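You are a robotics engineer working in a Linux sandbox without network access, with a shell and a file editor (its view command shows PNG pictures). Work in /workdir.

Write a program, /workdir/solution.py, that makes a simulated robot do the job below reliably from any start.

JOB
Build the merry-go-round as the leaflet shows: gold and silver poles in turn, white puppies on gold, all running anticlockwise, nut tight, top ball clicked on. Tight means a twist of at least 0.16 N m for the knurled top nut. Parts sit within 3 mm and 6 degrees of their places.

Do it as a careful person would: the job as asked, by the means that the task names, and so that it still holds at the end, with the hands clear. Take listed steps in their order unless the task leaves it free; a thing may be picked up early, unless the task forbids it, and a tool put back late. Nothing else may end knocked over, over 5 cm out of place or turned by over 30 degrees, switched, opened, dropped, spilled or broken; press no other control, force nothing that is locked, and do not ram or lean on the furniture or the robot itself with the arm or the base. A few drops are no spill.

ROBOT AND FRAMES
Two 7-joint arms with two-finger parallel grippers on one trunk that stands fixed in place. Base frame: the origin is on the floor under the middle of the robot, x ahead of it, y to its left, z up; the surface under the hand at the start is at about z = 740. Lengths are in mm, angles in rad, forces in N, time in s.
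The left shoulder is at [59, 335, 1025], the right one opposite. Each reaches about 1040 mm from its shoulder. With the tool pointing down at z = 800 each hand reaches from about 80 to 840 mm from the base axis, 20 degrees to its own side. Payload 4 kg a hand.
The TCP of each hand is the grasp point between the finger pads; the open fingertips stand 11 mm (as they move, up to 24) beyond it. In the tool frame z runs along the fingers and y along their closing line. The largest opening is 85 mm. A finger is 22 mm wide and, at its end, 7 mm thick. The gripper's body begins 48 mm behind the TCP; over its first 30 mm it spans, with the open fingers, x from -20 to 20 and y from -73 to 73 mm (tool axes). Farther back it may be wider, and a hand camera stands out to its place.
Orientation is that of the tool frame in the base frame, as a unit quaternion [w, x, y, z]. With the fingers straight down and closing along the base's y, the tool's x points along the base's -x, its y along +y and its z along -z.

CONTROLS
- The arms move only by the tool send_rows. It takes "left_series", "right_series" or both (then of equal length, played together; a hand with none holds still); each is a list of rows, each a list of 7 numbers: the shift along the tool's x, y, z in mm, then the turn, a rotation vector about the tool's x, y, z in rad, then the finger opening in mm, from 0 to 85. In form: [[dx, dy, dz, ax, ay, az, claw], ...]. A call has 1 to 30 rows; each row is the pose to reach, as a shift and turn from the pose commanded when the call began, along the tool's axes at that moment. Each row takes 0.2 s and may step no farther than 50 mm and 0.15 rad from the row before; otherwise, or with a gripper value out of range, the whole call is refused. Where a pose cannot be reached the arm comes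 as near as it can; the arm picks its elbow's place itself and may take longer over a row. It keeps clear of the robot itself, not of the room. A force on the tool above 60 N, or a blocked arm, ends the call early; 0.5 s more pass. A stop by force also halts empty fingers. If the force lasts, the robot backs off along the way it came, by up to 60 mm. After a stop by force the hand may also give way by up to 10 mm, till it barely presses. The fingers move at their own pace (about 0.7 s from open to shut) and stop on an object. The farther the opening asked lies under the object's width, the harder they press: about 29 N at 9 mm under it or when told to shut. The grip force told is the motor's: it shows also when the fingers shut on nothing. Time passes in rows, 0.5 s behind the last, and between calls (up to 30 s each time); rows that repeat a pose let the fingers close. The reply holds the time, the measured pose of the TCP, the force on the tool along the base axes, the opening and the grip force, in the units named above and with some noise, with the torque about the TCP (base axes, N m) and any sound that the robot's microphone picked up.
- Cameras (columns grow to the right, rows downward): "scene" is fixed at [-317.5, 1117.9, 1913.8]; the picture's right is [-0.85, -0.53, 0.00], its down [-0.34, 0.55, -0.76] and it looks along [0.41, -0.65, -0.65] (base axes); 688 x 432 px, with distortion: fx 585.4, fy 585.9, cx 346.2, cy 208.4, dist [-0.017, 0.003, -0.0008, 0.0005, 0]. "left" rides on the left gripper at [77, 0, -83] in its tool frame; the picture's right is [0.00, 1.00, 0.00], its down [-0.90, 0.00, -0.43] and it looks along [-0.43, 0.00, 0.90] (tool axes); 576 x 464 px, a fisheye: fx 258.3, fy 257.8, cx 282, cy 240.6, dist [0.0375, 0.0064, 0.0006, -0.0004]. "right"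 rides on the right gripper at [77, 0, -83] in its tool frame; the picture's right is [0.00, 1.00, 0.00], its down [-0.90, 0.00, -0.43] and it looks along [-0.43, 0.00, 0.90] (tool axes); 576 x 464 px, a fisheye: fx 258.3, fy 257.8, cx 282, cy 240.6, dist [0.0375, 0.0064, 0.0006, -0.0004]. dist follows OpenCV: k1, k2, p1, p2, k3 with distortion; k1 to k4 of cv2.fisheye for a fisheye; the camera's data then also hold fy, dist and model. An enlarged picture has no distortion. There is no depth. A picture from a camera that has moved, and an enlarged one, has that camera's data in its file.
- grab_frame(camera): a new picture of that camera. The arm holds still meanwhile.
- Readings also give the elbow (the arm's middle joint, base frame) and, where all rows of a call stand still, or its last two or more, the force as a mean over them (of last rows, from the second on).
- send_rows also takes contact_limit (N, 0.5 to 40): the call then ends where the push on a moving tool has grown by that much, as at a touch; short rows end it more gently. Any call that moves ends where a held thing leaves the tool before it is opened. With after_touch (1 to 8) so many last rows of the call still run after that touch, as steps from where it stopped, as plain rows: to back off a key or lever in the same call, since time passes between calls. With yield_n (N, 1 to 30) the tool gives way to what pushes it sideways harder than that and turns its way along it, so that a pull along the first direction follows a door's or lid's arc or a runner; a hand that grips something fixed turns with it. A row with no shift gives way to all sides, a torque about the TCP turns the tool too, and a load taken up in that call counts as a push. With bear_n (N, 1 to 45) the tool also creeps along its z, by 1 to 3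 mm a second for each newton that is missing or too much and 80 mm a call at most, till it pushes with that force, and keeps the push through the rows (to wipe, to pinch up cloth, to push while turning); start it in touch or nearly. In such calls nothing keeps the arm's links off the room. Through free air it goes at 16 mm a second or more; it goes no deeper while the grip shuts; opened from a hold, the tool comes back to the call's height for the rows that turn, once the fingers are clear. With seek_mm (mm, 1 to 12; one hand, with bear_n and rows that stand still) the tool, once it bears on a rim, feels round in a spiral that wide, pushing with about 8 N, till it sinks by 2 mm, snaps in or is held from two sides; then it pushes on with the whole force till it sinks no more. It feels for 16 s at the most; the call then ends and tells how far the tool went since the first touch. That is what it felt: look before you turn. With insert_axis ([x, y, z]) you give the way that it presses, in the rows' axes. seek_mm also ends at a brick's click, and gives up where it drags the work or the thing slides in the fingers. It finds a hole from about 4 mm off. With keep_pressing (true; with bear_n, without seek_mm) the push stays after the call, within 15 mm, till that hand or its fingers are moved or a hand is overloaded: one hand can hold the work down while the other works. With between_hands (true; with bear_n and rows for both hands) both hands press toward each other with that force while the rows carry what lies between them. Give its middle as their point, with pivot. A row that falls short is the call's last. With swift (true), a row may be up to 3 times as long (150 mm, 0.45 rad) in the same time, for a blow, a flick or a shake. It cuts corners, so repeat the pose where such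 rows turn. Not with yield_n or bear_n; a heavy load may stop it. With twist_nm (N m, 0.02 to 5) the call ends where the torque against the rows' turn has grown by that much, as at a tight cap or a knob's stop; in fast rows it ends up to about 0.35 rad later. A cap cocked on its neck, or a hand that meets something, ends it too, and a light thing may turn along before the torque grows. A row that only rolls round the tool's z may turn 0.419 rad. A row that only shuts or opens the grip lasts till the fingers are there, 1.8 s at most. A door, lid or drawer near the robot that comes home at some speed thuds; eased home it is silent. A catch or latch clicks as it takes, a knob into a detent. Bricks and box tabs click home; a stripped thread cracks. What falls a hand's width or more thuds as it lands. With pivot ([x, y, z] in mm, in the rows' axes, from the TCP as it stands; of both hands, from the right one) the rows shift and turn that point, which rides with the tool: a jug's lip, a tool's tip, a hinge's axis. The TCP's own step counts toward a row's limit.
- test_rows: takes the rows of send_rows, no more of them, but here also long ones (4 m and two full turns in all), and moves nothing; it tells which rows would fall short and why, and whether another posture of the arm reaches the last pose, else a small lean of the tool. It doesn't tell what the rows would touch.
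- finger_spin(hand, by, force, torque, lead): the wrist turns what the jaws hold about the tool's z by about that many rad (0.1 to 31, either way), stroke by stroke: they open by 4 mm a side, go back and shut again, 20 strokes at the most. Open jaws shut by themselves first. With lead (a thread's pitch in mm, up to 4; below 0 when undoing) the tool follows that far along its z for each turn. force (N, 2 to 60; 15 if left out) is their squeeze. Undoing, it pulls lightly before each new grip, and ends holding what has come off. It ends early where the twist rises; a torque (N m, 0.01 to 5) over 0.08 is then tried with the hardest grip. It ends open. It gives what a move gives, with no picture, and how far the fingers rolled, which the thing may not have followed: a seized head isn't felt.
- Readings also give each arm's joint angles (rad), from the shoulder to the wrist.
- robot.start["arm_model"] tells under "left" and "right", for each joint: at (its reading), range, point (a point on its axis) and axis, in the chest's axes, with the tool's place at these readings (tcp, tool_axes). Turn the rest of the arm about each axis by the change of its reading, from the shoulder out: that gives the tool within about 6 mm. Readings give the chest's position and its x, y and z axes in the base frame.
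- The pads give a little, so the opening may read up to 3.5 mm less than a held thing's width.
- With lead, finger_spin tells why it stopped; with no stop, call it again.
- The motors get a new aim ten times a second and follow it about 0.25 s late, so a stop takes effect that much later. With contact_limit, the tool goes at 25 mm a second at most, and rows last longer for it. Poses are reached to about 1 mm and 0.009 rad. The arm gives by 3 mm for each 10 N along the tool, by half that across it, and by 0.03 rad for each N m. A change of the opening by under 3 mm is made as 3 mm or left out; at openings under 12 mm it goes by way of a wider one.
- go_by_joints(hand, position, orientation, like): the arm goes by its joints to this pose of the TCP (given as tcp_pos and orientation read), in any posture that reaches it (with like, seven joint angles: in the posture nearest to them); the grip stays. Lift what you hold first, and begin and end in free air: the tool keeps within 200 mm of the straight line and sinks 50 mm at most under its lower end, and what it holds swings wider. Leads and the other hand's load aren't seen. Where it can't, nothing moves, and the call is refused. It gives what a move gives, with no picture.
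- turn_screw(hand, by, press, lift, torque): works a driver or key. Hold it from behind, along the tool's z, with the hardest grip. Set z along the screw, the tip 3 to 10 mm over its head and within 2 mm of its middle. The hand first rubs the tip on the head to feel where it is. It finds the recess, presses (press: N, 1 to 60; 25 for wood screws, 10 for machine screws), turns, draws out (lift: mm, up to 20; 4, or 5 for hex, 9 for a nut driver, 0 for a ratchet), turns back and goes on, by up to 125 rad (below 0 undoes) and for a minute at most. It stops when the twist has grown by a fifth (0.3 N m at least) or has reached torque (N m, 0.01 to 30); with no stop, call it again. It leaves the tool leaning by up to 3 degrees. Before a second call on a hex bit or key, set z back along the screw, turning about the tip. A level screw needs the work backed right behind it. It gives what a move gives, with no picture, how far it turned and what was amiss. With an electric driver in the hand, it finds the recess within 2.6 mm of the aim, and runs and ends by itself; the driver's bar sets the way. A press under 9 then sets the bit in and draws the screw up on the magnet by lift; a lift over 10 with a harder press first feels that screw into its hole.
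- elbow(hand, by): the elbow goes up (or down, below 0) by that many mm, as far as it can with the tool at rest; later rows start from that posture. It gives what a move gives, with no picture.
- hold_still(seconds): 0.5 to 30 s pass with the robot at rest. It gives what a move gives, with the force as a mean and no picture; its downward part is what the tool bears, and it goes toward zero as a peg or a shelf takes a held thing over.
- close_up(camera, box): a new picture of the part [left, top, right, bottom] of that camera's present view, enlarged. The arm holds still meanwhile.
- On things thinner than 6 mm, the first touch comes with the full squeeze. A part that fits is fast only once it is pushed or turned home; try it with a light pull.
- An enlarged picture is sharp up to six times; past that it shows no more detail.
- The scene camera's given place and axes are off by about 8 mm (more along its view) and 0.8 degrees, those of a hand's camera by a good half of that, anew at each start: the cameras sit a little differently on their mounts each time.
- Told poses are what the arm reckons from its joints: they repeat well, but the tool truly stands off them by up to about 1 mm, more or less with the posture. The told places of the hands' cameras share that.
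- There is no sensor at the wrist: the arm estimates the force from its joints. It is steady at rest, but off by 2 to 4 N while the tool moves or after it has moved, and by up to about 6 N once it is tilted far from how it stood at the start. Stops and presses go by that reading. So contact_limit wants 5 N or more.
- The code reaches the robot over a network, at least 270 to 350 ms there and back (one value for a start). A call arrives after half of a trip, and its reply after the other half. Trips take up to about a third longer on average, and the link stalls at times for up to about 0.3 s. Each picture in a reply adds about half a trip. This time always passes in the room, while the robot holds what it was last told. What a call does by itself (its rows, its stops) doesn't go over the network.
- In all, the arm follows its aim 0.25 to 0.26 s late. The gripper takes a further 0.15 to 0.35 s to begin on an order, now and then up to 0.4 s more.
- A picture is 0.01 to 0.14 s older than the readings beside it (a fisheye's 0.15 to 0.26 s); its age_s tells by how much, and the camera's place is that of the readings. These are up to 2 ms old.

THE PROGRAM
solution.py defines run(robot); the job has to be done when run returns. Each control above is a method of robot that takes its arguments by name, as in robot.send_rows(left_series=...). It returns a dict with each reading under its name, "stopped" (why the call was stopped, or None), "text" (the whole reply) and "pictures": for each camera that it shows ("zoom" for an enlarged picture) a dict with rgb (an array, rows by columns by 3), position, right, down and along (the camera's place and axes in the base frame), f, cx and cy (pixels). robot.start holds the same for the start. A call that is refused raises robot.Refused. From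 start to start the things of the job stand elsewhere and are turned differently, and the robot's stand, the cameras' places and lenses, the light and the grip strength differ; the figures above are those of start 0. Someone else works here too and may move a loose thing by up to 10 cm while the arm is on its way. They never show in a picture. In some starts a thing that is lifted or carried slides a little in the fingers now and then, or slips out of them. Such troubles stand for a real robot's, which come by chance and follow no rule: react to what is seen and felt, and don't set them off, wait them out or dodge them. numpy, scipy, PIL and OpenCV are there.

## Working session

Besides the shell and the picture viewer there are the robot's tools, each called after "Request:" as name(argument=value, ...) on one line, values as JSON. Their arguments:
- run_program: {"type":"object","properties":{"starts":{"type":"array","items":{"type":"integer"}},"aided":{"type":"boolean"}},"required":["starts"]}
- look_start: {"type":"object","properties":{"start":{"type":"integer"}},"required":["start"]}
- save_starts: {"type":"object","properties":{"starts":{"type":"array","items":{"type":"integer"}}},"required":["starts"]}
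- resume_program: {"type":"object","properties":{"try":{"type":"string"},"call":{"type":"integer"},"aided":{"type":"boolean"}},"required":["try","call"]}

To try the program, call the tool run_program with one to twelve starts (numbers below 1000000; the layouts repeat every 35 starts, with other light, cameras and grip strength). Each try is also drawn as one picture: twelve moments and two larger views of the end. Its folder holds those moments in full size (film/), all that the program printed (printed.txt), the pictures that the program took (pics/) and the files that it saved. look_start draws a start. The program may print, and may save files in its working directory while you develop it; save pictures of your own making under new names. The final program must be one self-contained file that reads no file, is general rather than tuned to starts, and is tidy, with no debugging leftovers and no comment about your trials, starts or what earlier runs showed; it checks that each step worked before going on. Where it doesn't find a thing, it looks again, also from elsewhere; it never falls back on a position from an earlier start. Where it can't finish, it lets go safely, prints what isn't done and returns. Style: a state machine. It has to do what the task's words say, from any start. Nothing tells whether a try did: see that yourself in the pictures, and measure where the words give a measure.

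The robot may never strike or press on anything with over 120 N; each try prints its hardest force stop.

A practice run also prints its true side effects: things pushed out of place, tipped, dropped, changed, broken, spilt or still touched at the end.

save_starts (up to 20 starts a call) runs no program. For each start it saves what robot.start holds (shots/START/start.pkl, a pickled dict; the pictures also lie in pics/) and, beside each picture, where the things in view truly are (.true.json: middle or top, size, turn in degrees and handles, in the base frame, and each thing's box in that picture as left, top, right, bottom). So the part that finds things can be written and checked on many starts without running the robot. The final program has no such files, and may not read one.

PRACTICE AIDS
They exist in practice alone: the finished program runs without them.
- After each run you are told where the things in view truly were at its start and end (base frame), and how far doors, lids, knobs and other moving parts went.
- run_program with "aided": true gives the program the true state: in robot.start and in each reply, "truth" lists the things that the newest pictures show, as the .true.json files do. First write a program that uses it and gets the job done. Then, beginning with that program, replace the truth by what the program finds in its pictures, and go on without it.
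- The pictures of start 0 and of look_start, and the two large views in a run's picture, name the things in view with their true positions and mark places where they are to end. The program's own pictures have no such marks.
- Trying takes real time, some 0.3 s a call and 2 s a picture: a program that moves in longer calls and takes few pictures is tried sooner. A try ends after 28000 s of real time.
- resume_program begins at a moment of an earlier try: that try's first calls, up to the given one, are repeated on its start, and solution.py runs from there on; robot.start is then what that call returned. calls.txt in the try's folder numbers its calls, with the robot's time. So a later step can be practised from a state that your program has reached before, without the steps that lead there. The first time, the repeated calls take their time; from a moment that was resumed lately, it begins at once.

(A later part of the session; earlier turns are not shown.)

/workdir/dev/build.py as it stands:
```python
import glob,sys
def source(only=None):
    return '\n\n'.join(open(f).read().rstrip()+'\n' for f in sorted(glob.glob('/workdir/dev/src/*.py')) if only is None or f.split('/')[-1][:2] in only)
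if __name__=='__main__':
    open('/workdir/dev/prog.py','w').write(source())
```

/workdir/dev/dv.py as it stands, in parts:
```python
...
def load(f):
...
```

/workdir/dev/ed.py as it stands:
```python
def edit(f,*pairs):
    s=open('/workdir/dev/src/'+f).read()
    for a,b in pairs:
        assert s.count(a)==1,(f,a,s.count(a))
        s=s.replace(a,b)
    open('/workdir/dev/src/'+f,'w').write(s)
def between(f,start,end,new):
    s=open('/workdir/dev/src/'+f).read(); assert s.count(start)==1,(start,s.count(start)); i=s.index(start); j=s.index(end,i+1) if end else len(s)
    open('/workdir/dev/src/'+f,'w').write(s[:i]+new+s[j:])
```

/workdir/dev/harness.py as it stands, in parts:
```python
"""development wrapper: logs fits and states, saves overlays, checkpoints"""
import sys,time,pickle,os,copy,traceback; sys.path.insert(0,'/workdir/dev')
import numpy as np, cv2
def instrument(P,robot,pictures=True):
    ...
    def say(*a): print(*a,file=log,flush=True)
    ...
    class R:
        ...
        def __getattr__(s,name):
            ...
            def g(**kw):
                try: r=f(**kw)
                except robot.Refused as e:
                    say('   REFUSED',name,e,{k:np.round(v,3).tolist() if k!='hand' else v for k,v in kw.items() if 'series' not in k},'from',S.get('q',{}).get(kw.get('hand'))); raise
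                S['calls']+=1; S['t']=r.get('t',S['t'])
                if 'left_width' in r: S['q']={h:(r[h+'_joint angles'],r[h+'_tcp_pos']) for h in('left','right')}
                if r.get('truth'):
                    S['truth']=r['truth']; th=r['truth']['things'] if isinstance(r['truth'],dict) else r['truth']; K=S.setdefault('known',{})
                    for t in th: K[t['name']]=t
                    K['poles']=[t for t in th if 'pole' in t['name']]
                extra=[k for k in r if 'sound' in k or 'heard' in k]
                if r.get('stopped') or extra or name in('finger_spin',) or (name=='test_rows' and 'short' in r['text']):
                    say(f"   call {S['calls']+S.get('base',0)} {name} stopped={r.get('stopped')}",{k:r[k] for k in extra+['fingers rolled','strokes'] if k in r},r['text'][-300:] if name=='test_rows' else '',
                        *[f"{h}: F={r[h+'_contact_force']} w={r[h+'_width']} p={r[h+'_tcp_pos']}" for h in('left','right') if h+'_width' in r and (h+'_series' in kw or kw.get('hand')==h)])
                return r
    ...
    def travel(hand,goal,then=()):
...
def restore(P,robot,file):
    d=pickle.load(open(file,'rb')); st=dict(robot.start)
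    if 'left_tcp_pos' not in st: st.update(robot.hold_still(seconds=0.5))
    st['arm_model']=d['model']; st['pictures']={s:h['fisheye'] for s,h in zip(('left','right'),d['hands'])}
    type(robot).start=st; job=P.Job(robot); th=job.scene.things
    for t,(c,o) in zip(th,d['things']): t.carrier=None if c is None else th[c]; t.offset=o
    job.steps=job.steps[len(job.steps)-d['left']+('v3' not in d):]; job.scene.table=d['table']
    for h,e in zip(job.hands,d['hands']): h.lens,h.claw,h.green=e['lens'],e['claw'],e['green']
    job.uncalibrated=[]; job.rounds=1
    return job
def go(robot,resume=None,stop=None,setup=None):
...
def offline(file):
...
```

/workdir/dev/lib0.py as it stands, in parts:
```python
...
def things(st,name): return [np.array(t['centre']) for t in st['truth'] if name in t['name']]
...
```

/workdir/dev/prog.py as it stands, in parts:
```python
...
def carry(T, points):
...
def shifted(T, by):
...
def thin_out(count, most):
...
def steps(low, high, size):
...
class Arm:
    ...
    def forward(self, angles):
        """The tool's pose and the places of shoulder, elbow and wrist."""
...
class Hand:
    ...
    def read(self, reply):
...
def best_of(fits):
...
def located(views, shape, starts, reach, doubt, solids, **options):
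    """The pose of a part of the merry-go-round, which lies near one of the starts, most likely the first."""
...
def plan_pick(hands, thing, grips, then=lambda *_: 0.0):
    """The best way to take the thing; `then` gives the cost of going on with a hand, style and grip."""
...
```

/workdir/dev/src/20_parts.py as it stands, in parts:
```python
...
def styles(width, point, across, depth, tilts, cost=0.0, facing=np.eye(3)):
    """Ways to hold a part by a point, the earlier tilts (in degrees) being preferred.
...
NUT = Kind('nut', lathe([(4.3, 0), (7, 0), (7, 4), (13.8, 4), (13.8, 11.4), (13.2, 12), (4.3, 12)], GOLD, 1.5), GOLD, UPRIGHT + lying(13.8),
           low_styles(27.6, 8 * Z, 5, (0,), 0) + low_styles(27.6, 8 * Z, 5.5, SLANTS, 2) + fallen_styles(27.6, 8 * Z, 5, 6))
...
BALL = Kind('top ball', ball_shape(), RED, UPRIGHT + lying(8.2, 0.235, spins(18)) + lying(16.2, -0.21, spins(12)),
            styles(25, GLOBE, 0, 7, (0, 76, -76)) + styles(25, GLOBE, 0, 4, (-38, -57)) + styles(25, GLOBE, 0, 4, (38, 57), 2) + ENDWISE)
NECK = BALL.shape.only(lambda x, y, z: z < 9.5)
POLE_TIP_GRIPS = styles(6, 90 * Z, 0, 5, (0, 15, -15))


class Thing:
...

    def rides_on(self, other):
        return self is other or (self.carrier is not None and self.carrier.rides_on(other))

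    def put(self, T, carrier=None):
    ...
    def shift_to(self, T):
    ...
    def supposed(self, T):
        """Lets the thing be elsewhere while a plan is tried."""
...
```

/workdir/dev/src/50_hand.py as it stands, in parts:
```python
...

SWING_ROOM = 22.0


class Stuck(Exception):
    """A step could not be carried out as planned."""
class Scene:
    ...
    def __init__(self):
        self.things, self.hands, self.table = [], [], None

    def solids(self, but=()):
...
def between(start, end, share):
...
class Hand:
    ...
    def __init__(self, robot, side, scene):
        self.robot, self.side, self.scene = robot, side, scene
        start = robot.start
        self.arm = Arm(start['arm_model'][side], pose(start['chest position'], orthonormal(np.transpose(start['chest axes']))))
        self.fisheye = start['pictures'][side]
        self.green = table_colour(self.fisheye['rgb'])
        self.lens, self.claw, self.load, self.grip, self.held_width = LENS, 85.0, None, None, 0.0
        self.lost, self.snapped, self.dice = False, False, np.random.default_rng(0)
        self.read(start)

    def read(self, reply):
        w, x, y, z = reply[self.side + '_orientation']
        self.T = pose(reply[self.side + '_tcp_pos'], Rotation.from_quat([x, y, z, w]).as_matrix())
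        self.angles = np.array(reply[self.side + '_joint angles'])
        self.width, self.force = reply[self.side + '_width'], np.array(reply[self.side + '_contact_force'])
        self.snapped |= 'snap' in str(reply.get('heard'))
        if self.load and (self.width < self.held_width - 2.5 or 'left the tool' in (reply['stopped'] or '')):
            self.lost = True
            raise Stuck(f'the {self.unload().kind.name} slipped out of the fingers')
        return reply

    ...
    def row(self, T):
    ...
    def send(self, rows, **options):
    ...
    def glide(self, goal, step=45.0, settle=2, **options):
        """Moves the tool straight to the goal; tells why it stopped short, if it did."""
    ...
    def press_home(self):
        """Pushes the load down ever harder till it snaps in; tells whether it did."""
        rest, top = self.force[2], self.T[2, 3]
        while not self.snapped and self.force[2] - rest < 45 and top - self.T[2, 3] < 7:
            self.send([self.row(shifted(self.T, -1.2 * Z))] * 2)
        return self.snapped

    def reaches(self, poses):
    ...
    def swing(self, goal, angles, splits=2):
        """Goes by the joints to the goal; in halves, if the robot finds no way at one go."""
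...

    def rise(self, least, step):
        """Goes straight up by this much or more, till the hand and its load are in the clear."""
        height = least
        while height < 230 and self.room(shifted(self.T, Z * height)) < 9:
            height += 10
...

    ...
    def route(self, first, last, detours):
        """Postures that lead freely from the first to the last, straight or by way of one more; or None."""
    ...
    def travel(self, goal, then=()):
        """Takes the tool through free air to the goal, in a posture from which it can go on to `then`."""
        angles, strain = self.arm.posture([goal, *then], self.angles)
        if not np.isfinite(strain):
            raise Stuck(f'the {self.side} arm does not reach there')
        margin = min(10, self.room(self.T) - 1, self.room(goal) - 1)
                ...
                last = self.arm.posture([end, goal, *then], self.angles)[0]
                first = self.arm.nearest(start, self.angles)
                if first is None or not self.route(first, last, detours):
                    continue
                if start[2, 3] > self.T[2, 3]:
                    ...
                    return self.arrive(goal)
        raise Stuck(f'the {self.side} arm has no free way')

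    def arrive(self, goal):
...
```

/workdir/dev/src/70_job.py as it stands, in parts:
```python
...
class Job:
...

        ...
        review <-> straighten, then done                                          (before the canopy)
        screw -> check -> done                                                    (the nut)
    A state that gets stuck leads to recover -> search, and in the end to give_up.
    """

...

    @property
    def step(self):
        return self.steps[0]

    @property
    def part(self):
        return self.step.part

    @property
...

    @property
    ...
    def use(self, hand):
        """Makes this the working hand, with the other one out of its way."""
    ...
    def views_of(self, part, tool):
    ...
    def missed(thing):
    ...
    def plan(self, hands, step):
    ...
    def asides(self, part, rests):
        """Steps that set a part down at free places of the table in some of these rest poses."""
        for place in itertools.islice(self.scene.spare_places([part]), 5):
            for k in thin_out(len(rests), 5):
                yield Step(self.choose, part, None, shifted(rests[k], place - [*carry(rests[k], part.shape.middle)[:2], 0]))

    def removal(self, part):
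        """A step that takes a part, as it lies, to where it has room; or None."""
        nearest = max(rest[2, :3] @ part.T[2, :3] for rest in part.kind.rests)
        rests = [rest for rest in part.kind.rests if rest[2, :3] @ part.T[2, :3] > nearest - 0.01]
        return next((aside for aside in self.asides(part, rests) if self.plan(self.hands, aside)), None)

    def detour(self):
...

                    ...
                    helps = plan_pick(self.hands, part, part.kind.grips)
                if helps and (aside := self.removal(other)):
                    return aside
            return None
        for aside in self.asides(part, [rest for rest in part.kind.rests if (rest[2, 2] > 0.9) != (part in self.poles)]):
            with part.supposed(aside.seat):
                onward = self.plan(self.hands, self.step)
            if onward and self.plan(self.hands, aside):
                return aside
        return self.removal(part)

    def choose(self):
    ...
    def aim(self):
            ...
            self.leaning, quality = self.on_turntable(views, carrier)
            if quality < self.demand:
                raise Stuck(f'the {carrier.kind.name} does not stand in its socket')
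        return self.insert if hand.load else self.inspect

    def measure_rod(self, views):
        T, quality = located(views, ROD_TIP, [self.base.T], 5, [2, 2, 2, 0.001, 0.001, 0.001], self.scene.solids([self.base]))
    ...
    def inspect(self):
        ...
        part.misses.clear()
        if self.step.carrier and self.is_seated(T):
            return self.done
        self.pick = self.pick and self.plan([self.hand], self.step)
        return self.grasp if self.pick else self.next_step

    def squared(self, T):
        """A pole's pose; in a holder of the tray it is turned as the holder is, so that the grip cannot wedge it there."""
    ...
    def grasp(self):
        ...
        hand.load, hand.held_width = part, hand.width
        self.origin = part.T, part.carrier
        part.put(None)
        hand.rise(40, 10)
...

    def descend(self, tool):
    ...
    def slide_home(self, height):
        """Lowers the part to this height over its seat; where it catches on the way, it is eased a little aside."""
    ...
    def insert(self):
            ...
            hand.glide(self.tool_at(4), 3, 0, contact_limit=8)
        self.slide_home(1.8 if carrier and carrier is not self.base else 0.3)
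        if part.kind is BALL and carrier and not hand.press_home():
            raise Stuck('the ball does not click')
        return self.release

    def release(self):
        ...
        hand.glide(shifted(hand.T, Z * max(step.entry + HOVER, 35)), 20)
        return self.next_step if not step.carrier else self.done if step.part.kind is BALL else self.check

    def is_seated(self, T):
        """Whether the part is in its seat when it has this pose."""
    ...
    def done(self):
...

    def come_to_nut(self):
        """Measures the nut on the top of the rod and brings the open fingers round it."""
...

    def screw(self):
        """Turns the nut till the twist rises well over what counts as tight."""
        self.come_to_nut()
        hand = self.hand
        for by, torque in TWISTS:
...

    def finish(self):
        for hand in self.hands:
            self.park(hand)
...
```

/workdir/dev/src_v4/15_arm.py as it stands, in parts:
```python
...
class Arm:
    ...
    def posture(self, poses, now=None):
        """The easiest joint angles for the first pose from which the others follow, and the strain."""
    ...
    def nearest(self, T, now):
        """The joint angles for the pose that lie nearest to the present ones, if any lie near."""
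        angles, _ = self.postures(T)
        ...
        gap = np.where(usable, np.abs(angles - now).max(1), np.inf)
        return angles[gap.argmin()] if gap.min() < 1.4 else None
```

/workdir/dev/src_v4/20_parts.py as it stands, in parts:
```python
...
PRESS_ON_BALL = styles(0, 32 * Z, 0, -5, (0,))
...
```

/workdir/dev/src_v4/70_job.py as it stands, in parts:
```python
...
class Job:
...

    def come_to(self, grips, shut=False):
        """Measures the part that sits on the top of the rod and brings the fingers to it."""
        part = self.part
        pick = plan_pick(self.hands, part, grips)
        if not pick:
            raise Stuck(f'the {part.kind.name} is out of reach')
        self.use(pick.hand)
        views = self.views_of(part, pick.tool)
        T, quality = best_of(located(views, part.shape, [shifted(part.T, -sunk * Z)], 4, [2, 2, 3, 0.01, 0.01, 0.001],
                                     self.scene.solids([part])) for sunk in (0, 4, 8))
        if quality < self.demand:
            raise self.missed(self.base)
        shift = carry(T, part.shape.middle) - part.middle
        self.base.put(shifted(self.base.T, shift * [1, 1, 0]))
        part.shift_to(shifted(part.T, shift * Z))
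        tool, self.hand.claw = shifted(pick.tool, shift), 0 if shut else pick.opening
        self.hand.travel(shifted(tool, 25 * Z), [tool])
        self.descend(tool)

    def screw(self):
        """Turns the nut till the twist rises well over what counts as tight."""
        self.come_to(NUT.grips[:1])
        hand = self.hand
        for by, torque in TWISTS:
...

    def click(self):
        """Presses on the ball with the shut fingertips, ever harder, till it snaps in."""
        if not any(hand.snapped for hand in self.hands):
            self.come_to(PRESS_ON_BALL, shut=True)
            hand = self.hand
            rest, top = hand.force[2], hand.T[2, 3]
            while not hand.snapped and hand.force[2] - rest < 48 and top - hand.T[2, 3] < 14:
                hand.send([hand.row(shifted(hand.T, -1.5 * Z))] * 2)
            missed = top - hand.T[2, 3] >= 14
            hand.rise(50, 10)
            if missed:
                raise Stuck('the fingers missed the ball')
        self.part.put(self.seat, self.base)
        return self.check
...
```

```bash
cd /workdir/dev; cat > /tmp/e1.py <<'E'
import sys; sys.path.insert(0,'/workdir/dev')
from ed import *
edit('20_parts.py',("POLE_TIP_GRIPS = styles(6, 90 * Z, 0, 5, (0, 15, -15))\n","POLE_TIP_GRIPS = styles(6, 90 * Z, 0, 5, (0, 15, -15))\nPRESS_ON_BALL = styles(0, 32 * Z, 0, -5, (0,))\n"))
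edit('50_hand.py',
 ("self.things, self.hands, self.table = [], [], None","self.things, self.hands, self.table, self.snapped = [], [], None, False"),
 ("self.lost, self.snapped, self.dice = False, False, np.random.default_rng(0)","self.lost, self.dice = False, np.random.default_rng(0)"),
 ("self.snapped |= 'snap'","self.scene.snapped |= 'snap'"),
 ('''        """Pushes the load down ever harder till it snaps in; tells whether it did."""
        rest, top = self.force[2], self.T[2, 3]
        while not self.snapped and self.force[2] - rest < 45 and top - self.T[2, 3] < 7:
            self.send([self.row(shifted(self.T, -1.2 * Z))] * 2)
        return self.snapped
''','''        """Pushes down ever harder, till what is under the fingers snaps in."""
        rest, top = self.force[2], self.T[2, 3]
        while not self.scene.snapped and self.force[2] - rest < 48 and top - self.T[2, 3] < 14:
            self.send([self.row(shifted(self.T, -1.5 * Z))] * 2)
'''),
 ('''                first = self.arm.nearest(start, self.angles)
                if first is None or not self.route(first, last, detours):
''','''                if not self.route(self.arm.nearest(start, self.angles), last, detours):
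'''),
 ('''        raise Stuck(f'the {self.side} arm has no free way')
''','''        if min(start[2, 3], end[2, 3]) < ABOVE_ALL:
            raise Stuck(f'the {self.side} arm has no free way')
        self.glide(start, settle=0)
        self.swing(end, self.arm.posture([end, goal, *then], self.angles)[0], 0)
        return self.arrive(goal)
'''),
 ("SWING_ROOM = 22.0\n","SWING_ROOM, ABOVE_ALL = 22.0, 1165.0\n"),
 ('''"""Takes the tool through free air to the goal, in a posture from which it can go on to `then`."""''',
  '''"""Takes the tool through free air to the goal, in a posture from which it can go on to `then`.

        It takes the lowest free way; far above all things, the choice of the way may be left to the robot.
        """'''))
edit('15_arm.py',('''"""The joint angles for the pose that lie nearest to the present ones, if any lie near."""''','''"""The joint angles for the pose that lie nearest to the present ones; the present ones, if none lie near."""'''),
 ("if gap.min() < 1.4 else None","if gap.min() < 1.4 else now"))
edit('70_job.py',
 ("        screw -> check -> done                                                    (the nut)\n","        screw -> check -> done                                                    (the nut)\n    The top ball goes from release to click, and then to done.\n"),
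 ("            for k in thin_out(len(rests), 5):\n","            for k in (thin_out(len(rests), 6)[:5] + self.passes) % len(rests):\n"),
 ('''    def removal(self, part):
        """A step that takes a part, as it lies, to where it has room; or None."""
        nearest = max(rest[2, :3] @ part.T[2, :3] for rest in part.kind.rests)
        rests = [rest for rest in part.kind.rests if rest[2, :3] @ part.T[2, :3] > nearest - 0.01]
        return next((aside for aside in self.asides(part, rests) if self.plan(self.hands, aside)), None)
''','''    def feasible(self, steps):
        return next((step for step in steps if self.plan(self.hands, step)), None)
'''),
 ("if helps and (aside := self.removal(other)):","if helps and (aside := self.feasible(self.asides(other, other.like_rests))):"),
 ('''        for aside in self.asides(part, [rest for rest in part.kind.rests if (rest[2, 2] > 0.9) != (part in self.poles)]):
            with part.supposed(aside.seat):
                onward = self.plan(self.hands, self.step)
            if onward and self.plan(self.hands, aside):
                return aside
        return self.removal(part)
''','''        for rests in ([rest for rest in part.kind.rests if (rest[2, 2] > 0.9) != (part in self.poles)], part.like_rests):
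            helpful = []
            for aside in self.asides(part, rests):
                with part.supposed(aside.seat):
                    if onward := self.plan(self.hands, self.step):
                        helpful.append((onward.cost + 0.05 * len(helpful), aside))
            if aside := self.feasible(aside for _, aside in sorted(helpful, key=lambda entry: entry[0])):
                return aside
        return self.feasible(self.asides(part, part.like_rests))
'''),
 ('''        if quality < self.demand:
            raise self.missed(part)
        part.shift_to(self.squared(T)''','''        if quality < self.demand:
            if part.rides_on(self.base):
                part.put(part.T)
            raise self.missed(part)
        part.shift_to(self.squared(T)'''),
 ('''        if self.step.carrier and self.is_seated(T):
            return self.done
''','''        if self.step.carrier and self.is_seated(T):
            return self.click if part.kind is BALL else self.done
'''),
 ("        self.origin = part.T, part.carrier\n","        self.origin, self.scene.snapped = (part.T, part.carrier), False\n"),
 ('''        self.slide_home(1.8 if carrier and carrier is not self.base else 0.3)
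        if part.kind is BALL and carrier and not hand.press_home():
            raise Stuck('the ball does not click')
''','''        self.slide_home(1.8 if carrier and (carrier is not self.base or part.kind is BALL) else 0.3)
'''),
 ("else self.done if step.part.kind is BALL else self.check","else self.click if step.part.kind is BALL else self.check"),
)
between('70_job.py','    def come_to_nut(self):','    def screw(self):','''    def come_to(self, grips, shut=False):
        """Measures the part that sits on the top of the rod and brings the fingers to it."""
        part = self.part
        pick = plan_pick(self.hands, part, grips)
        if not pick:
            raise Stuck(f'the {part.kind.name} is out of reach')
        self.use(pick.hand)
        views = self.views_of(part, pick.tool)
        T, quality = best_of(located(views, part.shape, [shifted(part.T, -sunk * Z)], 4, [2, 2, 3, 0.01, 0.01, 0.001],
                                     self.scene.solids([part])) for sunk in (0, 4, 8))
        if quality < self.demand:
            raise self.missed(self.base)
        shift = carry(T, part.shape.middle) - part.middle
        self.base.put(shifted(self.base.T, shift * [1, 1, 0]))
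        self.base.misses.clear()
        part.shift_to(shifted(part.T, shift * Z))
        tool, self.hand.claw = shifted(pick.tool, shift), 0 if shut else pick.opening
        self.hand.travel(shifted(tool, 25 * Z), [tool])
        self.descend(tool)

''')
edit('70_job.py',("        self.come_to_nut()\n","        self.come_to(NUT.grips[:1])\n"),
("    def finish(self):\n",'''    def click(self):
        """Presses on the ball with the shut fingertips till it is heard to snap in."""
        if not self.scene.snapped:
            self.part.put(self.seat, self.base)
            self.come_to(PRESS_ON_BALL, shut=True)
            self.hand.press_home()
            self.hand.rise(50, 10)
        if not self.scene.snapped:
            raise Stuck('the ball does not click')
        return self.done

    def finish(self):
'''))
edit('20_parts.py',('''    def rides_on(self, other):
''','''    @property
    def like_rests(self):
        """The rest poses that have the same side up as the thing has now."""
        nearest = max(rest[2, :3] @ self.T[2, :3] for rest in self.kind.rests)
        return [rest for rest in self.kind.rests if rest[2, :3] @ self.T[2, :3] > nearest - 0.01]

    def rides_on(self, other):
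'''))
E
python3 /tmp/e1.py; python3 build.py; sed -i "s/+('v3' not in d)//" harness.py; grep -n "d\['left'\]" harness.py; python3 t28.py ../runs/028_start16/ck_106.pkl | tail -8
```

```text
121:    job.steps=job.steps[len(job.steps)-d['left']:]; job.scene.table=d['table']
0 6.0 right place None pick None
None
[[  -0.21    0.      0.98  404.33]
 [   0.      1.      0.   -480.  ]
 [  -0.98    0.     -0.21  756.2 ]
 [   0.      0.      0.      1.  ]] 5.613449811935425
cleared
0 [None, None]; 76 [None, None]; -76 [None, None]; -38 [None, None]; -57 [None, None]; 38 [None, None]; 57 [None, None]; 0 [None, np.float64(4.0)]; 0 [None, None]; 0 [None, np.float64(4.8)]; 0 [None, None]; [274.33  19.71  12.55] [ 0.98 -0.   -0.21]
```

```bash
cd /workdir/dev; sed -i "s/job.steps=job.steps\[len(job.steps)-d\['left'\]:\]/job.steps=job.steps[len(job.steps)-d['left']+('v3' not in d):]/" harness.py; python3 - <<'E'
s=open('harness.py').read()
s=s.replace("""                if r.get('truth'):""","""                if name=='go_by_joints' and np.abs(np.array(r[kw['hand']+'_joint angles'])-kw['like']).max()>0.6: say('   POSTURE',S['calls'],np.round(kw['like'],2).tolist(),r[kw['hand']+'_joint angles'],r['text'][:200].replace('\\n',' '))
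                if name=='send_rows':
                    for h in('left','right'):
                        if h+'_series' in kw and r[h+'_joint angles'][5]<0: say('   FLIPPED',S['calls'],r[h+'_joint angles'])
                if r.get('truth'):""")
open('harness.py','w').write(s)
E
cat > ../solution.py <<'E'
import sys; sys.path.insert(0,'/workdir/dev')
import harness
def run(robot):
    def setup(P,job): job.steps=job.steps[-1:]
    harness.go(robot,setup=setup)
E
```

```text
(no output)
```

Request:
run_program(starts=[4,16], aided=true)

```text
start 4: the program ran to its end; ended at 275 s after 138 calls; force stops 0; side effects: none; picture: runs/029_start4/film.png
truly, at the start (base frame, mm): round red base middle [562.0, 10.0, 847.0], turned -91.0 degrees; white bearing ring middle [419.0, -254.0, 762.0], turned -90.0 degrees; teal turntable middle [593.0, 260.0, 772.0], turned -90.0 degrees; gold pole middle [473.0, -145.0, 806.0], turned -90.0 degrees; white wooden puppy middle [467.0, 337.0, 777.0], turned -90.0 degrees; silver pole middle [473.0, -183.0, 806.0], turned -90.0 degrees; brown wooden puppy middle [467.0, 259.0, 777.0], turned -90.0 degrees; gold pole middle [473.0, -259.0, 806.0], turned -90.0 degrees; white wooden puppy middle [467.0, 181.0, 777.0], turned -90.0 degrees; silver pole middle [473.0, -221.0, 806.0], turned -90.0 degrees; brown wooden puppy middle [415.0, 337.0, 777.0], turned -90.0 degrees; gold pole middle [473.0, -297.0, 806.0], turned -90.0 degrees; white wooden puppy middle [415.0, 259.0, 777.0], turned -90.0 degrees; silver pole middle [473.0, -335.0, 806.0], turned -90.0 degrees; brown wooden puppy middle [415.0, 181.0, 777.0], turned -90.0 degrees; striped drum middle [422.0, -65.0, 763.0], turned -2.0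 degrees
truly, at the end (base frame, mm): round red base middle [562.0, 10.0, 847.0], turned -91.0 degrees; white bearing ring middle [419.0, -254.0, 762.0], turned -90.0 degrees; teal turntable middle [593.0, 260.0, 772.0], turned -90.0 degrees; gold pole middle [473.0, -145.0, 806.0], turned -90.0 degrees; white wooden puppy middle [467.0, 337.0, 777.0], turned -90.0 degrees; silver pole middle [473.0, -183.0, 806.0], turned -90.0 degrees; brown wooden puppy middle [467.0, 259.0, 777.0], turned -90.0 degrees; gold pole middle [473.0, -259.0, 806.0], turned -90.0 degrees; white wooden puppy middle [467.0, 181.0, 777.0], turned -90.0 degrees; silver pole middle [473.0, -221.0, 806.0], turned -90.0 degrees; brown wooden puppy middle [415.0, 337.0, 777.0], turned -90.0 degrees; gold pole middle [473.0, -297.0, 806.0], turned -90.0 degrees; white wooden puppy middle [415.0, 259.0, 777.0], turned -90.0 degrees; silver pole middle [473.0, -335.0, 806.0], turned -90.0 degrees; brown wooden puppy middle [415.0, 181.0, 777.0], turned -90.0 degrees; striped drum middle [422.0, -65.0, 763.0], turned -2.0 degrees
left 0 t 274.8 real 244

start 16: the program ran to its end; ended at 356 s after 162 calls; force stops 0; side effects: none; picture: runs/029_start16/film.png
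truly, at the start (base frame, mm): round red base middle [396.0, 9.0, 847.0], turned 177.0 degrees; white bearing ring middle [269.0, -254.0, 762.0], turned -90.0 degrees; teal turntable middle [446.0, 241.0, 772.0], turned -90.0 degrees; gold pole middle [323.0, -145.0, 806.0], turned -90.0 degrees; white wooden puppy middle [320.0, 320.0, 777.0], turned -90.0 degrees; silver pole middle [323.0, -183.0, 806.0], turned -90.0 degrees; brown wooden puppy middle [320.0, 242.0, 777.0], turned -90.0 degrees; gold pole middle [323.0, -259.0, 806.0], turned -90.0 degrees; white wooden puppy middle [319.0, 164.0, 777.0], turned -90.0 degrees; silver pole middle [323.0, -221.0, 806.0], turned -90.0 degrees; brown wooden puppy middle [268.0, 320.0, 777.0], turned -90.0 degrees; gold pole middle [323.0, -297.0, 806.0], turned -90.0 degrees; white wooden puppy middle [268.0, 242.0, 777.0], turned -90.0 degrees; silver pole middle [323.0, -335.0, 806.0], turned -90.0 degrees; brown wooden puppy middle [267.0, 164.0, 777.0], turned -90.0 degrees; striped drum middle [216.0, -106.0, 770.0], turned -157.0 degrees
truly, at the end (base frame, mm): round red base middle [396.0, 9.0, 847.0], turned 177.0 degrees; white bearing ring middle [269.0, -254.0, 762.0], turned -90.0 degrees; teal turntable middle [446.0, 241.0, 772.0], turned -90.0 degrees; gold pole middle [323.0, -145.0, 806.0], turned -90.0 degrees; white wooden puppy middle [320.0, 320.0, 777.0], turned -90.0 degrees; silver pole middle [323.0, -183.0, 806.0], turned -90.0 degrees; brown wooden puppy middle [320.0, 242.0, 777.0], turned -90.0 degrees; gold pole middle [323.0, -259.0, 806.0], turned -90.0 degrees; white wooden puppy middle [319.0, 164.0, 777.0], turned -90.0 degrees; silver pole middle [323.0, -221.0, 806.0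], turned -90.0 degrees; brown wooden puppy middle [268.0, 320.0, 777.0], turned -90.0 degrees; gold pole middle [323.0, -297.0, 806.0], turned -90.0 degrees; white wooden puppy middle [268.0, 242.0, 777.0], turned -90.0 degrees; silver pole middle [323.0, -335.0, 806.0], turned -90.0 degrees; brown wooden puppy middle [267.0, 164.0, 777.0], turned -90.0 degrees; striped drum middle [216.0, -106.0, 770.0], turned -157.0 degrees
left 0 t 355.4 real 332
```

```bash
cd /workdir; python3 dev/sl.py runs/029_start4 runs/029_start16 2>&1 | cut -c1-500 | grep -v "^ *$"
```

```text
===== runs/029_start4
[0 0s] top ball:
    calibrate 8 q 0.88 [562.2   9.9 740. ] [ 0.07 -2.24 -4.85] [-0.61 -0.07 -0.01]
    calibrate 8 q 0.89 [561.8  10.4 740. ] [-3.86 -1.54 -1.12] [ 0.07 -0.01 -0.09]
    [('leaflet', [802, 83, 874]), ('pole tray', [535, -239, 759]), ('puppy tray', [535, 261, 759]), ('base', [562, 11, 850]), ('turntable', [593, 260, 772]), ('canopy', [591, -221, 782]), ('bearing ring', [419, -253, 763]), ('drum', [422, -65, 763]), ('spacer', [419, -207, 774]), ('top ball', [543, -416, 753]), ('nut', [478, -398, 746]), ('bead', [429, -382, 748])]
[74 142s] top ball: l1:.86/1.7 m2:.95 (R t25 y-22) f3:.99 h4:.92 f5:.82 <click@107> l6:.99/3.7 l7:.98/7.5 l8:.59/7.7 {135 None {'heard': 'snap'}  left: F=[-1.2, 0.6, 19.5] w=0.0 p=[562.6, 9.6, 1000.5] z1000.5}
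[136 270s] :
===== runs/029_start16
[0 0s] top ball:
    calibrate 8 q 0.89 [395.7   8.3 740. ] [-2.83  1.15 -3.78] [ 0.18 -0.22  0.28]
    calibrate 8 q 0.83 [395.9   8.8 740. ] [ 0.89 -2.74  1.97] [ 0.12  0.03 -0.25]
    [('leaflet', [663, 110, 876]), ('pole tray', [386, -240, 759]), ('puppy tray', [388, 242, 760]), ('base', [397, 9, 850]), ('turntable', [446, 241, 772]), ('canopy', [442, -222, 782]), ('bearing ring', [270, -254, 763]), ('drum', [213, -104, 763]), ('spacer', [270, -208, 775]), ('top ball', [265, -380, 752]), ('nut', [319, -397, 747]), ('bead', [272, -320, 766])]
[74 166s] top ball: m1:.96/1.1
[83 213s] top ball: m2:.96 (R t30 y-80) f3:1 h4:.97/0.9
[105 259s] top ball: l5:.84 m6:.98/1.5 (R t26 y-120) f7:.99 h8:.97 f9:.80 <click@138> l10:.97/2.8 l11:.97/6.6 l12:.97/10.6 {159 None {'heard': 'snap'}  left: F=[-0.4, 1.4, 9.0] w=0.0 p=[396.1, 8.9, 1001.3] z1001.3}
[160 351s] :
```

```bash
cd /workdir; cat > solution.py <<'E'
import sys,pickle; sys.path.insert(0,'/workdir/dev')
import harness, numpy as np
def run(robot):
    import prog as P
    R,S=harness.instrument(P,robot); f='/workdir/runs/028_start4/stuck_97.pkl'; d=pickle.load(open(f,'rb'))
    job=harness.restore(P,R,f); S['job']=job
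    for h,e in zip(job.hands,d['now']): h.grip=e['grip']; h.load=None if e['load'] is None else job.scene.things[e['load']]; h.held_width=h.width
    h=job.hands[1]; print(h.angles)
    s0=h.swing
    def swing(goal,angles,splits=2): print('swing',goal[:3,3].round(),angles.round(2),splits); s0(goal,angles,splits); print(' ->',h.angles)
    h.swing=swing
    h.travel(d['extra']['goal'],d['extra']['then']); print(h.angles)
E
```

```text
(no output)
```

Request:
resume_program(try="028_start4", call=97)

```text
start 4: the program crashed; ended at 218 s after 3 calls; force stops 0; side effects: ride ball is still touched; picture: runs/030_start4/film.png
truly, at the start (base frame, mm): round red base middle [562.0, 10.0, 847.0], turned -91.0 degrees; white bearing ring middle [419.0, -254.0, 762.0], turned -90.0 degrees; teal turntable middle [593.0, 260.0, 772.0], turned -90.0 degrees; gold pole middle [473.0, -145.0, 806.0], turned -90.0 degrees; white wooden puppy middle [467.0, 337.0, 777.0], turned -90.0 degrees; silver pole middle [473.0, -183.0, 806.0], turned -90.0 degrees; brown wooden puppy middle [467.0, 259.0, 777.0], turned -90.0 degrees; gold pole middle [473.0, -259.0, 806.0], turned -90.0 degrees; white wooden puppy middle [467.0, 181.0, 777.0], turned -90.0 degrees; silver pole middle [473.0, -221.0, 806.0], turned -90.0 degrees; brown wooden puppy middle [415.0, 337.0, 777.0], turned -90.0 degrees; gold pole middle [473.0, -297.0, 806.0], turned -90.0 degrees; white wooden puppy middle [415.0, 259.0, 777.0], turned -90.0 degrees; silver pole middle [473.0, -335.0, 806.0], turned -90.0 degrees; brown wooden puppy middle [415.0, 181.0, 777.0], turned -90.0 degrees; striped drum middle [422.0, -65.0, 763.0], turned -2.0 degrees
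truly, at the end (base frame, mm): round red base middle [562.0, 10.0, 847.0], turned -91.0 degrees; white bearing ring middle [419.0, -254.0, 762.0], turned -90.0 degrees; teal turntable middle [593.0, 260.0, 772.0], turned -90.0 degrees; gold pole middle [473.0, -145.0, 806.0], turned -90.0 degrees; white wooden puppy middle [467.0, 337.0, 777.0], turned -90.0 degrees; silver pole middle [473.0, -183.0, 806.0], turned -90.0 degrees; brown wooden puppy middle [467.0, 259.0, 777.0], turned -90.0 degrees; gold pole middle [473.0, -259.0, 806.0], turned -90.0 degrees; white wooden puppy middle [467.0, 181.0, 777.0], turned -90.0 degrees; silver pole middle [473.0, -221.0, 806.0], turned -90.0 degrees; brown wooden puppy middle [415.0, 337.0, 777.0], turned -90.0 degrees; gold pole middle [473.0, -297.0, 806.0], turned -90.0 degrees; white wooden puppy middle [415.0, 259.0, 777.0], turned -90.0 degrees; silver pole middle [473.0, -335.0, 806.0], turned -90.0 degrees; brown wooden puppy middle [415.0, 181.0, 777.0], turned -90.0 degrees; striped drum middle [422.0, -65.0, 763.0], turned -2.0 degrees
[ 1.     0.347  1.456  1.829  2.681 -0.86   0.208]
swing [ 517.  -76. 1230.] [-0.44  0.75 -0.86  1.14 -0.79  1.56  1.67] 0
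Traceback (most recent call last):
  File "solution.py", line 12, in run
    h.travel(d['extra']['goal'],d['extra']['then']); print(h.angles)
    ~~~~~~~~^^^^^^^^^^^^^^^^^^^^^^^^^^^^^^^^^^^^^^^
  File "/workdir/dev/harness.py", line 86, in travel
    try: return travel0(hand,goal,then)
                ~~~~~~~^^^^^^^^^^^^^^^^
  File "/workdir/dev/prog.py", line 1159, in travel
    self.swing(end, self.arm.posture([end, goal, *then], self.angles)[0], 0)
    ~~~~~~~~~~^^^^^^^^^^^^^^^^^^^^^^^^^^^^^^^^^^^^^^^^^^^^^^^^^^^^^^^^^^^^^^
  File "solution.py", line 10, in swing
    def swing(goal,angles,splits=2): print('swing',goal[:3,3].round(),angles.round(2),splits); s0(goal,angles,splits); print(' ->',h.angles)
                                                                                               ~~^^^^^^^^^^^^^^^^^^^^
  File "/workdir/dev/prog.py", line 1083, in swing
    raise Stuck(f'the {self.side} arm finds no way') from None
prog.Stuck: the right arm finds no way
```

```bash
cd /workdir/dev; python3 - <<'E'
from ed import *
edit('50_hand.py',("self.swing(end, self.arm.posture([end, goal, *then], self.angles)[0], 0)","self.swing(end, self.arm.posture([end, goal, *then], self.angles)[0])"))
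E
python3 build.py
```

```text
(no output)
```

Request:
resume_program(try="028_start4", call=97)

```text
start 4: the program crashed; ended at 223 s after 6 calls; force stops 0; side effects: ride ball is still touched; picture: runs/031_start4/film.png
truly, at the start (base frame, mm): round red base middle [562.0, 10.0, 847.0], turned -91.0 degrees; white bearing ring middle [419.0, -254.0, 762.0], turned -90.0 degrees; teal turntable middle [593.0, 260.0, 772.0], turned -90.0 degrees; gold pole middle [473.0, -145.0, 806.0], turned -90.0 degrees; white wooden puppy middle [467.0, 337.0, 777.0], turned -90.0 degrees; silver pole middle [473.0, -183.0, 806.0], turned -90.0 degrees; brown wooden puppy middle [467.0, 259.0, 777.0], turned -90.0 degrees; gold pole middle [473.0, -259.0, 806.0], turned -90.0 degrees; white wooden puppy middle [467.0, 181.0, 777.0], turned -90.0 degrees; silver pole middle [473.0, -221.0, 806.0], turned -90.0 degrees; brown wooden puppy middle [415.0, 337.0, 777.0], turned -90.0 degrees; gold pole middle [473.0, -297.0, 806.0], turned -90.0 degrees; white wooden puppy middle [415.0, 259.0, 777.0], turned -90.0 degrees; silver pole middle [473.0, -335.0, 806.0], turned -90.0 degrees; brown wooden puppy middle [415.0, 181.0, 777.0], turned -90.0 degrees; striped drum middle [422.0, -65.0, 763.0], turned -2.0 degrees
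truly, at the end (base frame, mm): round red base middle [562.0, 10.0, 847.0], turned -91.0 degrees; white bearing ring middle [419.0, -254.0, 762.0], turned -90.0 degrees; teal turntable middle [593.0, 260.0, 772.0], turned -90.0 degrees; gold pole middle [473.0, -145.0, 806.0], turned -90.0 degrees; white wooden puppy middle [467.0, 337.0, 777.0], turned -90.0 degrees; silver pole middle [473.0, -183.0, 806.0], turned -90.0 degrees; brown wooden puppy middle [467.0, 259.0, 777.0], turned -90.0 degrees; gold pole middle [473.0, -259.0, 806.0], turned -90.0 degrees; white wooden puppy middle [467.0, 181.0, 777.0], turned -90.0 degrees; silver pole middle [473.0, -221.0, 806.0], turned -90.0 degrees; brown wooden puppy middle [415.0, 337.0, 777.0], turned -90.0 degrees; gold pole middle [473.0, -297.0, 806.0], turned -90.0 degrees; white wooden puppy middle [415.0, 259.0, 777.0], turned -90.0 degrees; silver pole middle [473.0, -335.0, 806.0], turned -90.0 degrees; brown wooden puppy middle [415.0, 181.0, 777.0], turned -90.0 degrees; striped drum middle [422.0, -65.0, 763.0], turned -2.0 degrees
[ 1.     0.347  1.456  1.829  2.681 -0.86   0.208]
swing [ 517.  -76. 1230.] [-0.44  0.75 -0.86  1.14 -0.79  1.56  1.67] 2
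swing [ 882. -337. 1292.] [0.28 0.53 0.38 1.21 0.98 0.07 0.89] 1
swing [ 794. -232. 1331.] [ 0.64  0.43  1.    1.24  1.86 -0.68  0.51] 0
 -> [ 0.644  0.431  1.004  1.243  1.855 -0.681  0.508]
swing [ 882. -337. 1292.] [0.28 0.53 0.38 1.21 0.98 0.07 0.89] 0
Traceback (most recent call last):
  File "solution.py", line 12, in run
    h.travel(d['extra']['goal'],d['extra']['then']); print(h.angles)
    ~~~~~~~~^^^^^^^^^^^^^^^^^^^^^^^^^^^^^^^^^^^^^^^
  File "/workdir/dev/harness.py", line 86, in travel
    try: return travel0(hand,goal,then)
                ~~~~~~~^^^^^^^^^^^^^^^^
  File "/workdir/dev/prog.py", line 1159, in travel
    self.swing(end, self.arm.posture([end, goal, *then], self.angles)[0])
    ~~~~~~~~~~^^^^^^^^^^^^^^^^^^^^^^^^^^^^^^^^^^^^^^^^^^^^^^^^^^^^^^^^^^^
  File "solution.py", line 10, in swing
    def swing(goal,angles,splits=2): print('swing',goal[:3,3].round(),angles.round(2),splits); s0(goal,angles,splits); print(' ->',h.angles)
                                                                                               ~~^^^^^^^^^^^^^^^^^^^^
  File "/workdir/dev/prog.py", line 1085, in swing
    self.swing(self.arm.forward(halfway)[0], halfway, splits - 1)
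    ~~~~~~~~~~^^^^^^^^^^^^^^^^^^^^^^^^^^^^^^^^^^^^^^^^^^^^^^^^^^^
  File "solution.py", line 10, in swing
    def swing(goal,angles,splits=2): print('swing',goal[:3,3].round(),angles.round(2),splits); s0(goal,angles,splits); print(' ->',h.angles)
                                                                                               ~~^^^^^^^^^^^^^^^^^^^^
  File "/workdir/dev/prog.py", line 1086, in swing
    self.swing(goal, angles, splits - 1)
    ~~~~~~~~~~^^^^^^^^^^^^^^^^^^^^^^^^^^
  File "solution.py", line 10, in swing
    def swing(goal,angles,splits=2): print('swing',goal[:3,3].round(),angles.round(2),splits); s0(goal,angles,splits); print(' ->',h.angles)
                                                                                               ~~^^^^^^^^^^^^^^^^^^^^
  File "/workdir/dev/prog.py", line 1083, in swing
    raise Stuck(f'the {self.side} arm finds no way') from None
prog.Stuck: the right arm finds no way
```

```bash
cd /workdir; grep REFUSED runs/031_start4/log.txt | cut -c1-520; grep -h REFUSED runs/02*/log.txt | sed 's/{.*//' | sort | uniq -c; grep -l "no free way" runs/0[12]*/log.txt | head -30; python3 - <<'E'
import sys; sys.path.insert(0,'dev')
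import harness
job,x=harness.offline('runs/028_start4/stuck_97.pkl'); a=job.hands[1].arm; print(a.upper,a.lower,a.hand)
E
tail -n +9 runs/028_start4/log.txt | head -8 | cut -c1-200; ls runs/028_start4/pics | tail -32 | head -16
```

```text
   REFUSED go_by_joints it found no way there; nothing moved {'hand': 'right', 'position': [516.835, -75.627, 1230.0], 'orientation': [-0.503, 0.456, 0.642, 0.357], 'like': [-0.442, 0.745, -0.857, 1.139, -0.788, 1.563, 1.668]} from ([1.004, 0.323, 1.621, 1.276, 2.742, -1.431, 0.119], [532.5, -411.0, 1231.3])
   REFUSED go_by_joints it found no way there; nothing moved {'hand': 'right', 'position': [882.454, -336.575, 1291.762], 'orientation': [0.579, 0.433, 0.627, 0.29], 'like': [0.281, 0.534, 0.382, 1.207, 0.977, 0.066, 0.893]} from ([1.004, 0.323, 1.621, 1.276, 2.742, -1.431, 0.119], [532.5, -411.0, 1231.3])
   REFUSED go_by_joints it found no way there; nothing moved {'hand': 'right', 'position': [882.454, -336.575, 1291.762], 'orientation': [0.579, 0.433, 0.627, 0.29], 'like': [0.281, 0.534, 0.382, 1.207, 0.977, 0.066, 0.893]} from ([0.644, 0.431, 1.004, 1.243, 1.855, -0.681, 0.508], [794.7, -231.8, 1330.5])
     52    REFUSED go_by_joints it found no way there; nothing moved 
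runs/013_start7/log.txt
runs/020_start7/log.txt
runs/024_start0/log.txt
runs/026_start6/log.txt
runs/026_start8/log.txt
runs/028_start4/log.txt
420.81840501575033 314.4936565338004 309.50008077543373
[74 t=144 real=167] choose top ball
[74 t=144 real=168] aim top ball
   loc#1 q=0.84 at [563.1   9.6 939.7] d=[ 0.6 -0.9 -0.1] rot=[ 0.  0. -0.] lean=0.0
[82 t=177 real=188] inspect top ball
   meas#2 q=0.98 at [ 542.4 -416.6  752.7] d=[-0.1 -0.4 -0.1] rot=[0.8 0.4 6.8] lean=101.3
[89 t=193 real=202] grasp top ball
   pick right tilt 25 yaw -22 open 39 cost 0.59
   fit#3 q=0.98 at [ 542.5 -416.6  752.8] d=[0.1 0.1 0. ] rot=[ 0.  0. -0.] lean=101.3
144_left.json
144_left.png
147_left.json
147_left.png
151_left.json
151_left.png
154_left.json
154_left.png
157_left.json
157_left.png
161_left.json
161_left.png
167_left.json
167_left.png
170_left.json
170_left.png
```

```bash
cd /workdir/dev; python3 - <<'E'
from ed import *
edit('50_hand.py',("""        self.glide(start, settle=0)
        self.swing(end, self.arm.posture([end, goal, *then], self.angles)[0])
""","""        self.glide(start, settle=0)
        if self.angles[5] < 0:
            self.unflip()
        self.swing(end, self.arm.posture([end, goal, *then], self.angles)[0])
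"""),
("    def rise(self, least, step):",'''    def unflip(self):
        """Leaves a posture with the wrist bent backward, by way of a pose where it is bent only a little."""
        nearly_straight = np.r_[self.angles[:4], np.copysign([np.pi / 2, 0.45, np.pi / 2], self.angles[4:])]
        for angles in (nearly_straight, nearly_straight * [1, 1, 1, 1, -1, -1, -1]):
            self.swing(self.arm.forward(angles)[0], angles)

    def rise(self, least, step):'''))
E
python3 build.py
```

```text
(no output)
```

Request:
resume_program(try="028_start4", call=97)

```text
start 4: the program crashed; ended at 229 s after 7 calls; force stops 0; side effects: ride ball is still touched; picture: runs/032_start4/film.png
truly, at the start (base frame, mm): round red base middle [562.0, 10.0, 847.0], turned -91.0 degrees; white bearing ring middle [419.0, -254.0, 762.0], turned -90.0 degrees; teal turntable middle [593.0, 260.0, 772.0], turned -90.0 degrees; gold pole middle [473.0, -145.0, 806.0], turned -90.0 degrees; white wooden puppy middle [467.0, 337.0, 777.0], turned -90.0 degrees; silver pole middle [473.0, -183.0, 806.0], turned -90.0 degrees; brown wooden puppy middle [467.0, 259.0, 777.0], turned -90.0 degrees; gold pole middle [473.0, -259.0, 806.0], turned -90.0 degrees; white wooden puppy middle [467.0, 181.0, 777.0], turned -90.0 degrees; silver pole middle [473.0, -221.0, 806.0], turned -90.0 degrees; brown wooden puppy middle [415.0, 337.0, 777.0], turned -90.0 degrees; gold pole middle [473.0, -297.0, 806.0], turned -90.0 degrees; white wooden puppy middle [415.0, 259.0, 777.0], turned -90.0 degrees; silver pole middle [473.0, -335.0, 806.0], turned -90.0 degrees; brown wooden puppy middle [415.0, 181.0, 777.0], turned -90.0 degrees; striped drum middle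 [422.0, -65.0, 763.0], turned -2.0 degrees
truly, at the end (base frame, mm): round red base middle [562.0, 10.0, 847.0], turned -91.0 degrees; white bearing ring middle [419.0, -254.0, 762.0], turned -90.0 degrees; teal turntable middle [593.0, 260.0, 772.0], turned -90.0 degrees; gold pole middle [473.0, -145.0, 806.0], turned -90.0 degrees; white wooden puppy middle [467.0, 337.0, 777.0], turned -90.0 degrees; silver pole middle [473.0, -183.0, 806.0], turned -90.0 degrees; brown wooden puppy middle [467.0, 259.0, 777.0], turned -90.0 degrees; gold pole middle [473.0, -259.0, 806.0], turned -90.0 degrees; white wooden puppy middle [467.0, 181.0, 777.0], turned -90.0 degrees; silver pole middle [473.0, -221.0, 806.0], turned -90.0 degrees; brown wooden puppy middle [415.0, 337.0, 777.0], turned -90.0 degrees; gold pole middle [473.0, -297.0, 806.0], turned -90.0 degrees; white wooden puppy middle [415.0, 259.0, 777.0], turned -90.0 degrees; silver pole middle [473.0, -335.0, 806.0], turned -90.0 degrees; brown wooden puppy middle [415.0, 181.0, 777.0], turned -90.0 degrees; striped drum middle [422.0, -65.0, 763.0], turned -2.0 degrees
4 -0.412  1.581]
swing [ 716. -392. 1548.] [ 1.    0.32  1.62  1.28 -1.57  0.45 -1.57] 2
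swing [ 671. -509. 1591.] [1.   0.31 1.6  1.28 0.02 0.02 0.01] 1
swing [ 686. -450. 1618.] [ 1.    0.3   1.58  1.28  0.81 -0.2   0.79] 0
 -> [ 1.004  0.3    1.581  1.285  0.78  -0.197  0.827]
swing [ 671. -509. 1591.] [1.   0.31 1.6  1.28 0.02 0.02 0.01] 0
Traceback (most recent call last):
  File "solution.py", line 12, in run
    h.travel(d['extra']['goal'],d['extra']['then']); print(h.angles)
    ~~~~~~~~^^^^^^^^^^^^^^^^^^^^^^^^^^^^^^^^^^^^^^^
  File "/workdir/dev/harness.py", line 86, in travel
    try: return travel0(hand,goal,then)
                ~~~~~~~^^^^^^^^^^^^^^^^
  File "/workdir/dev/prog.py", line 1166, in travel
    self.unflip()
    ~~~~~~~~~~~^^
  File "/workdir/dev/prog.py", line 1092, in unflip
    self.swing(self.arm.forward(angles)[0], angles)
    ~~~~~~~~~~^^^^^^^^^^^^^^^^^^^^^^^^^^^^^^^^^^^^^
  File "solution.py", line 10, in swing
    def swing(goal,angles,splits=2): print('swing',goal[:3,3].round(),angles.round(2),splits); s0(goal,angles,splits); print(' ->',h.angles)
                                                                                               ~~^^^^^^^^^^^^^^^^^^^^
  File "/workdir/dev/prog.py", line 1085, in swing
    self.swing(self.arm.forward(halfway)[0], halfway, splits - 1)
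    ~~~~~~~~~~^^^^^^^^^^^^^^^^^^^^^^^^^^^^^^^^^^^^^^^^^^^^^^^^^^^
  File "solution.py", line 10, in swing
    def swing(goal,angles,splits=2): print('swing',goal[:3,3].round(),angles.round(2),splits); s0(goal,angles,splits); print(' ->',h.angles)
                                                                                               ~~^^^^^^^^^^^^^^^^^^^^
  File "/workdir/dev/prog.py", line 1086, in swing
    self.swing(goal, angles, splits - 1)
    ~~~~~~~~~~^^^^^^^^^^^^^^^^^^^^^^^^^^
  File "solution.py", line 10, in swing
    def swing(goal,angles,splits=2): print('swing',goal[:3,3].round(),angles.round(2),splits); s0(goal,angles,splits); print(' ->',h.angles)
                                                                                               ~~^^^^^^^^^^^^^^^^^^^^
  File "/workdir/dev/prog.py", line 1083, in swing
    raise Stuck(f'the {self.side} arm finds no way') from None
prog.Stuck: the right arm finds no way
```

```bash
cd /workdir/dev; python3 - <<'E'
from ed import *
between('50_hand.py',"    def unflip(self):","    def rise(self, least, step):",'''    def unflip(self):
        """Leaves a posture with the wrist bent backward; only rows take the wrist through its straight position."""
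        bends = [np.r_[self.angles[:4], 0, bend, self.angles[6]] for bend in np.linspace(-0.4, 0.6, 11)]
        self.swing(self.arm.forward(bends[0])[0], bends[0])
        self.send([self.row(self.arm.forward(angles)[0]) for angles in bends])

''')
E
python3 build.py; sed -i 's/^    h.travel(d.*/    try: h.travel(d["extra"]["goal"],d["extra"]["then"])\n    except Exception as e: print(e)\n    print(h.angles)/' ../solution.py
```

```text
(no output)
```

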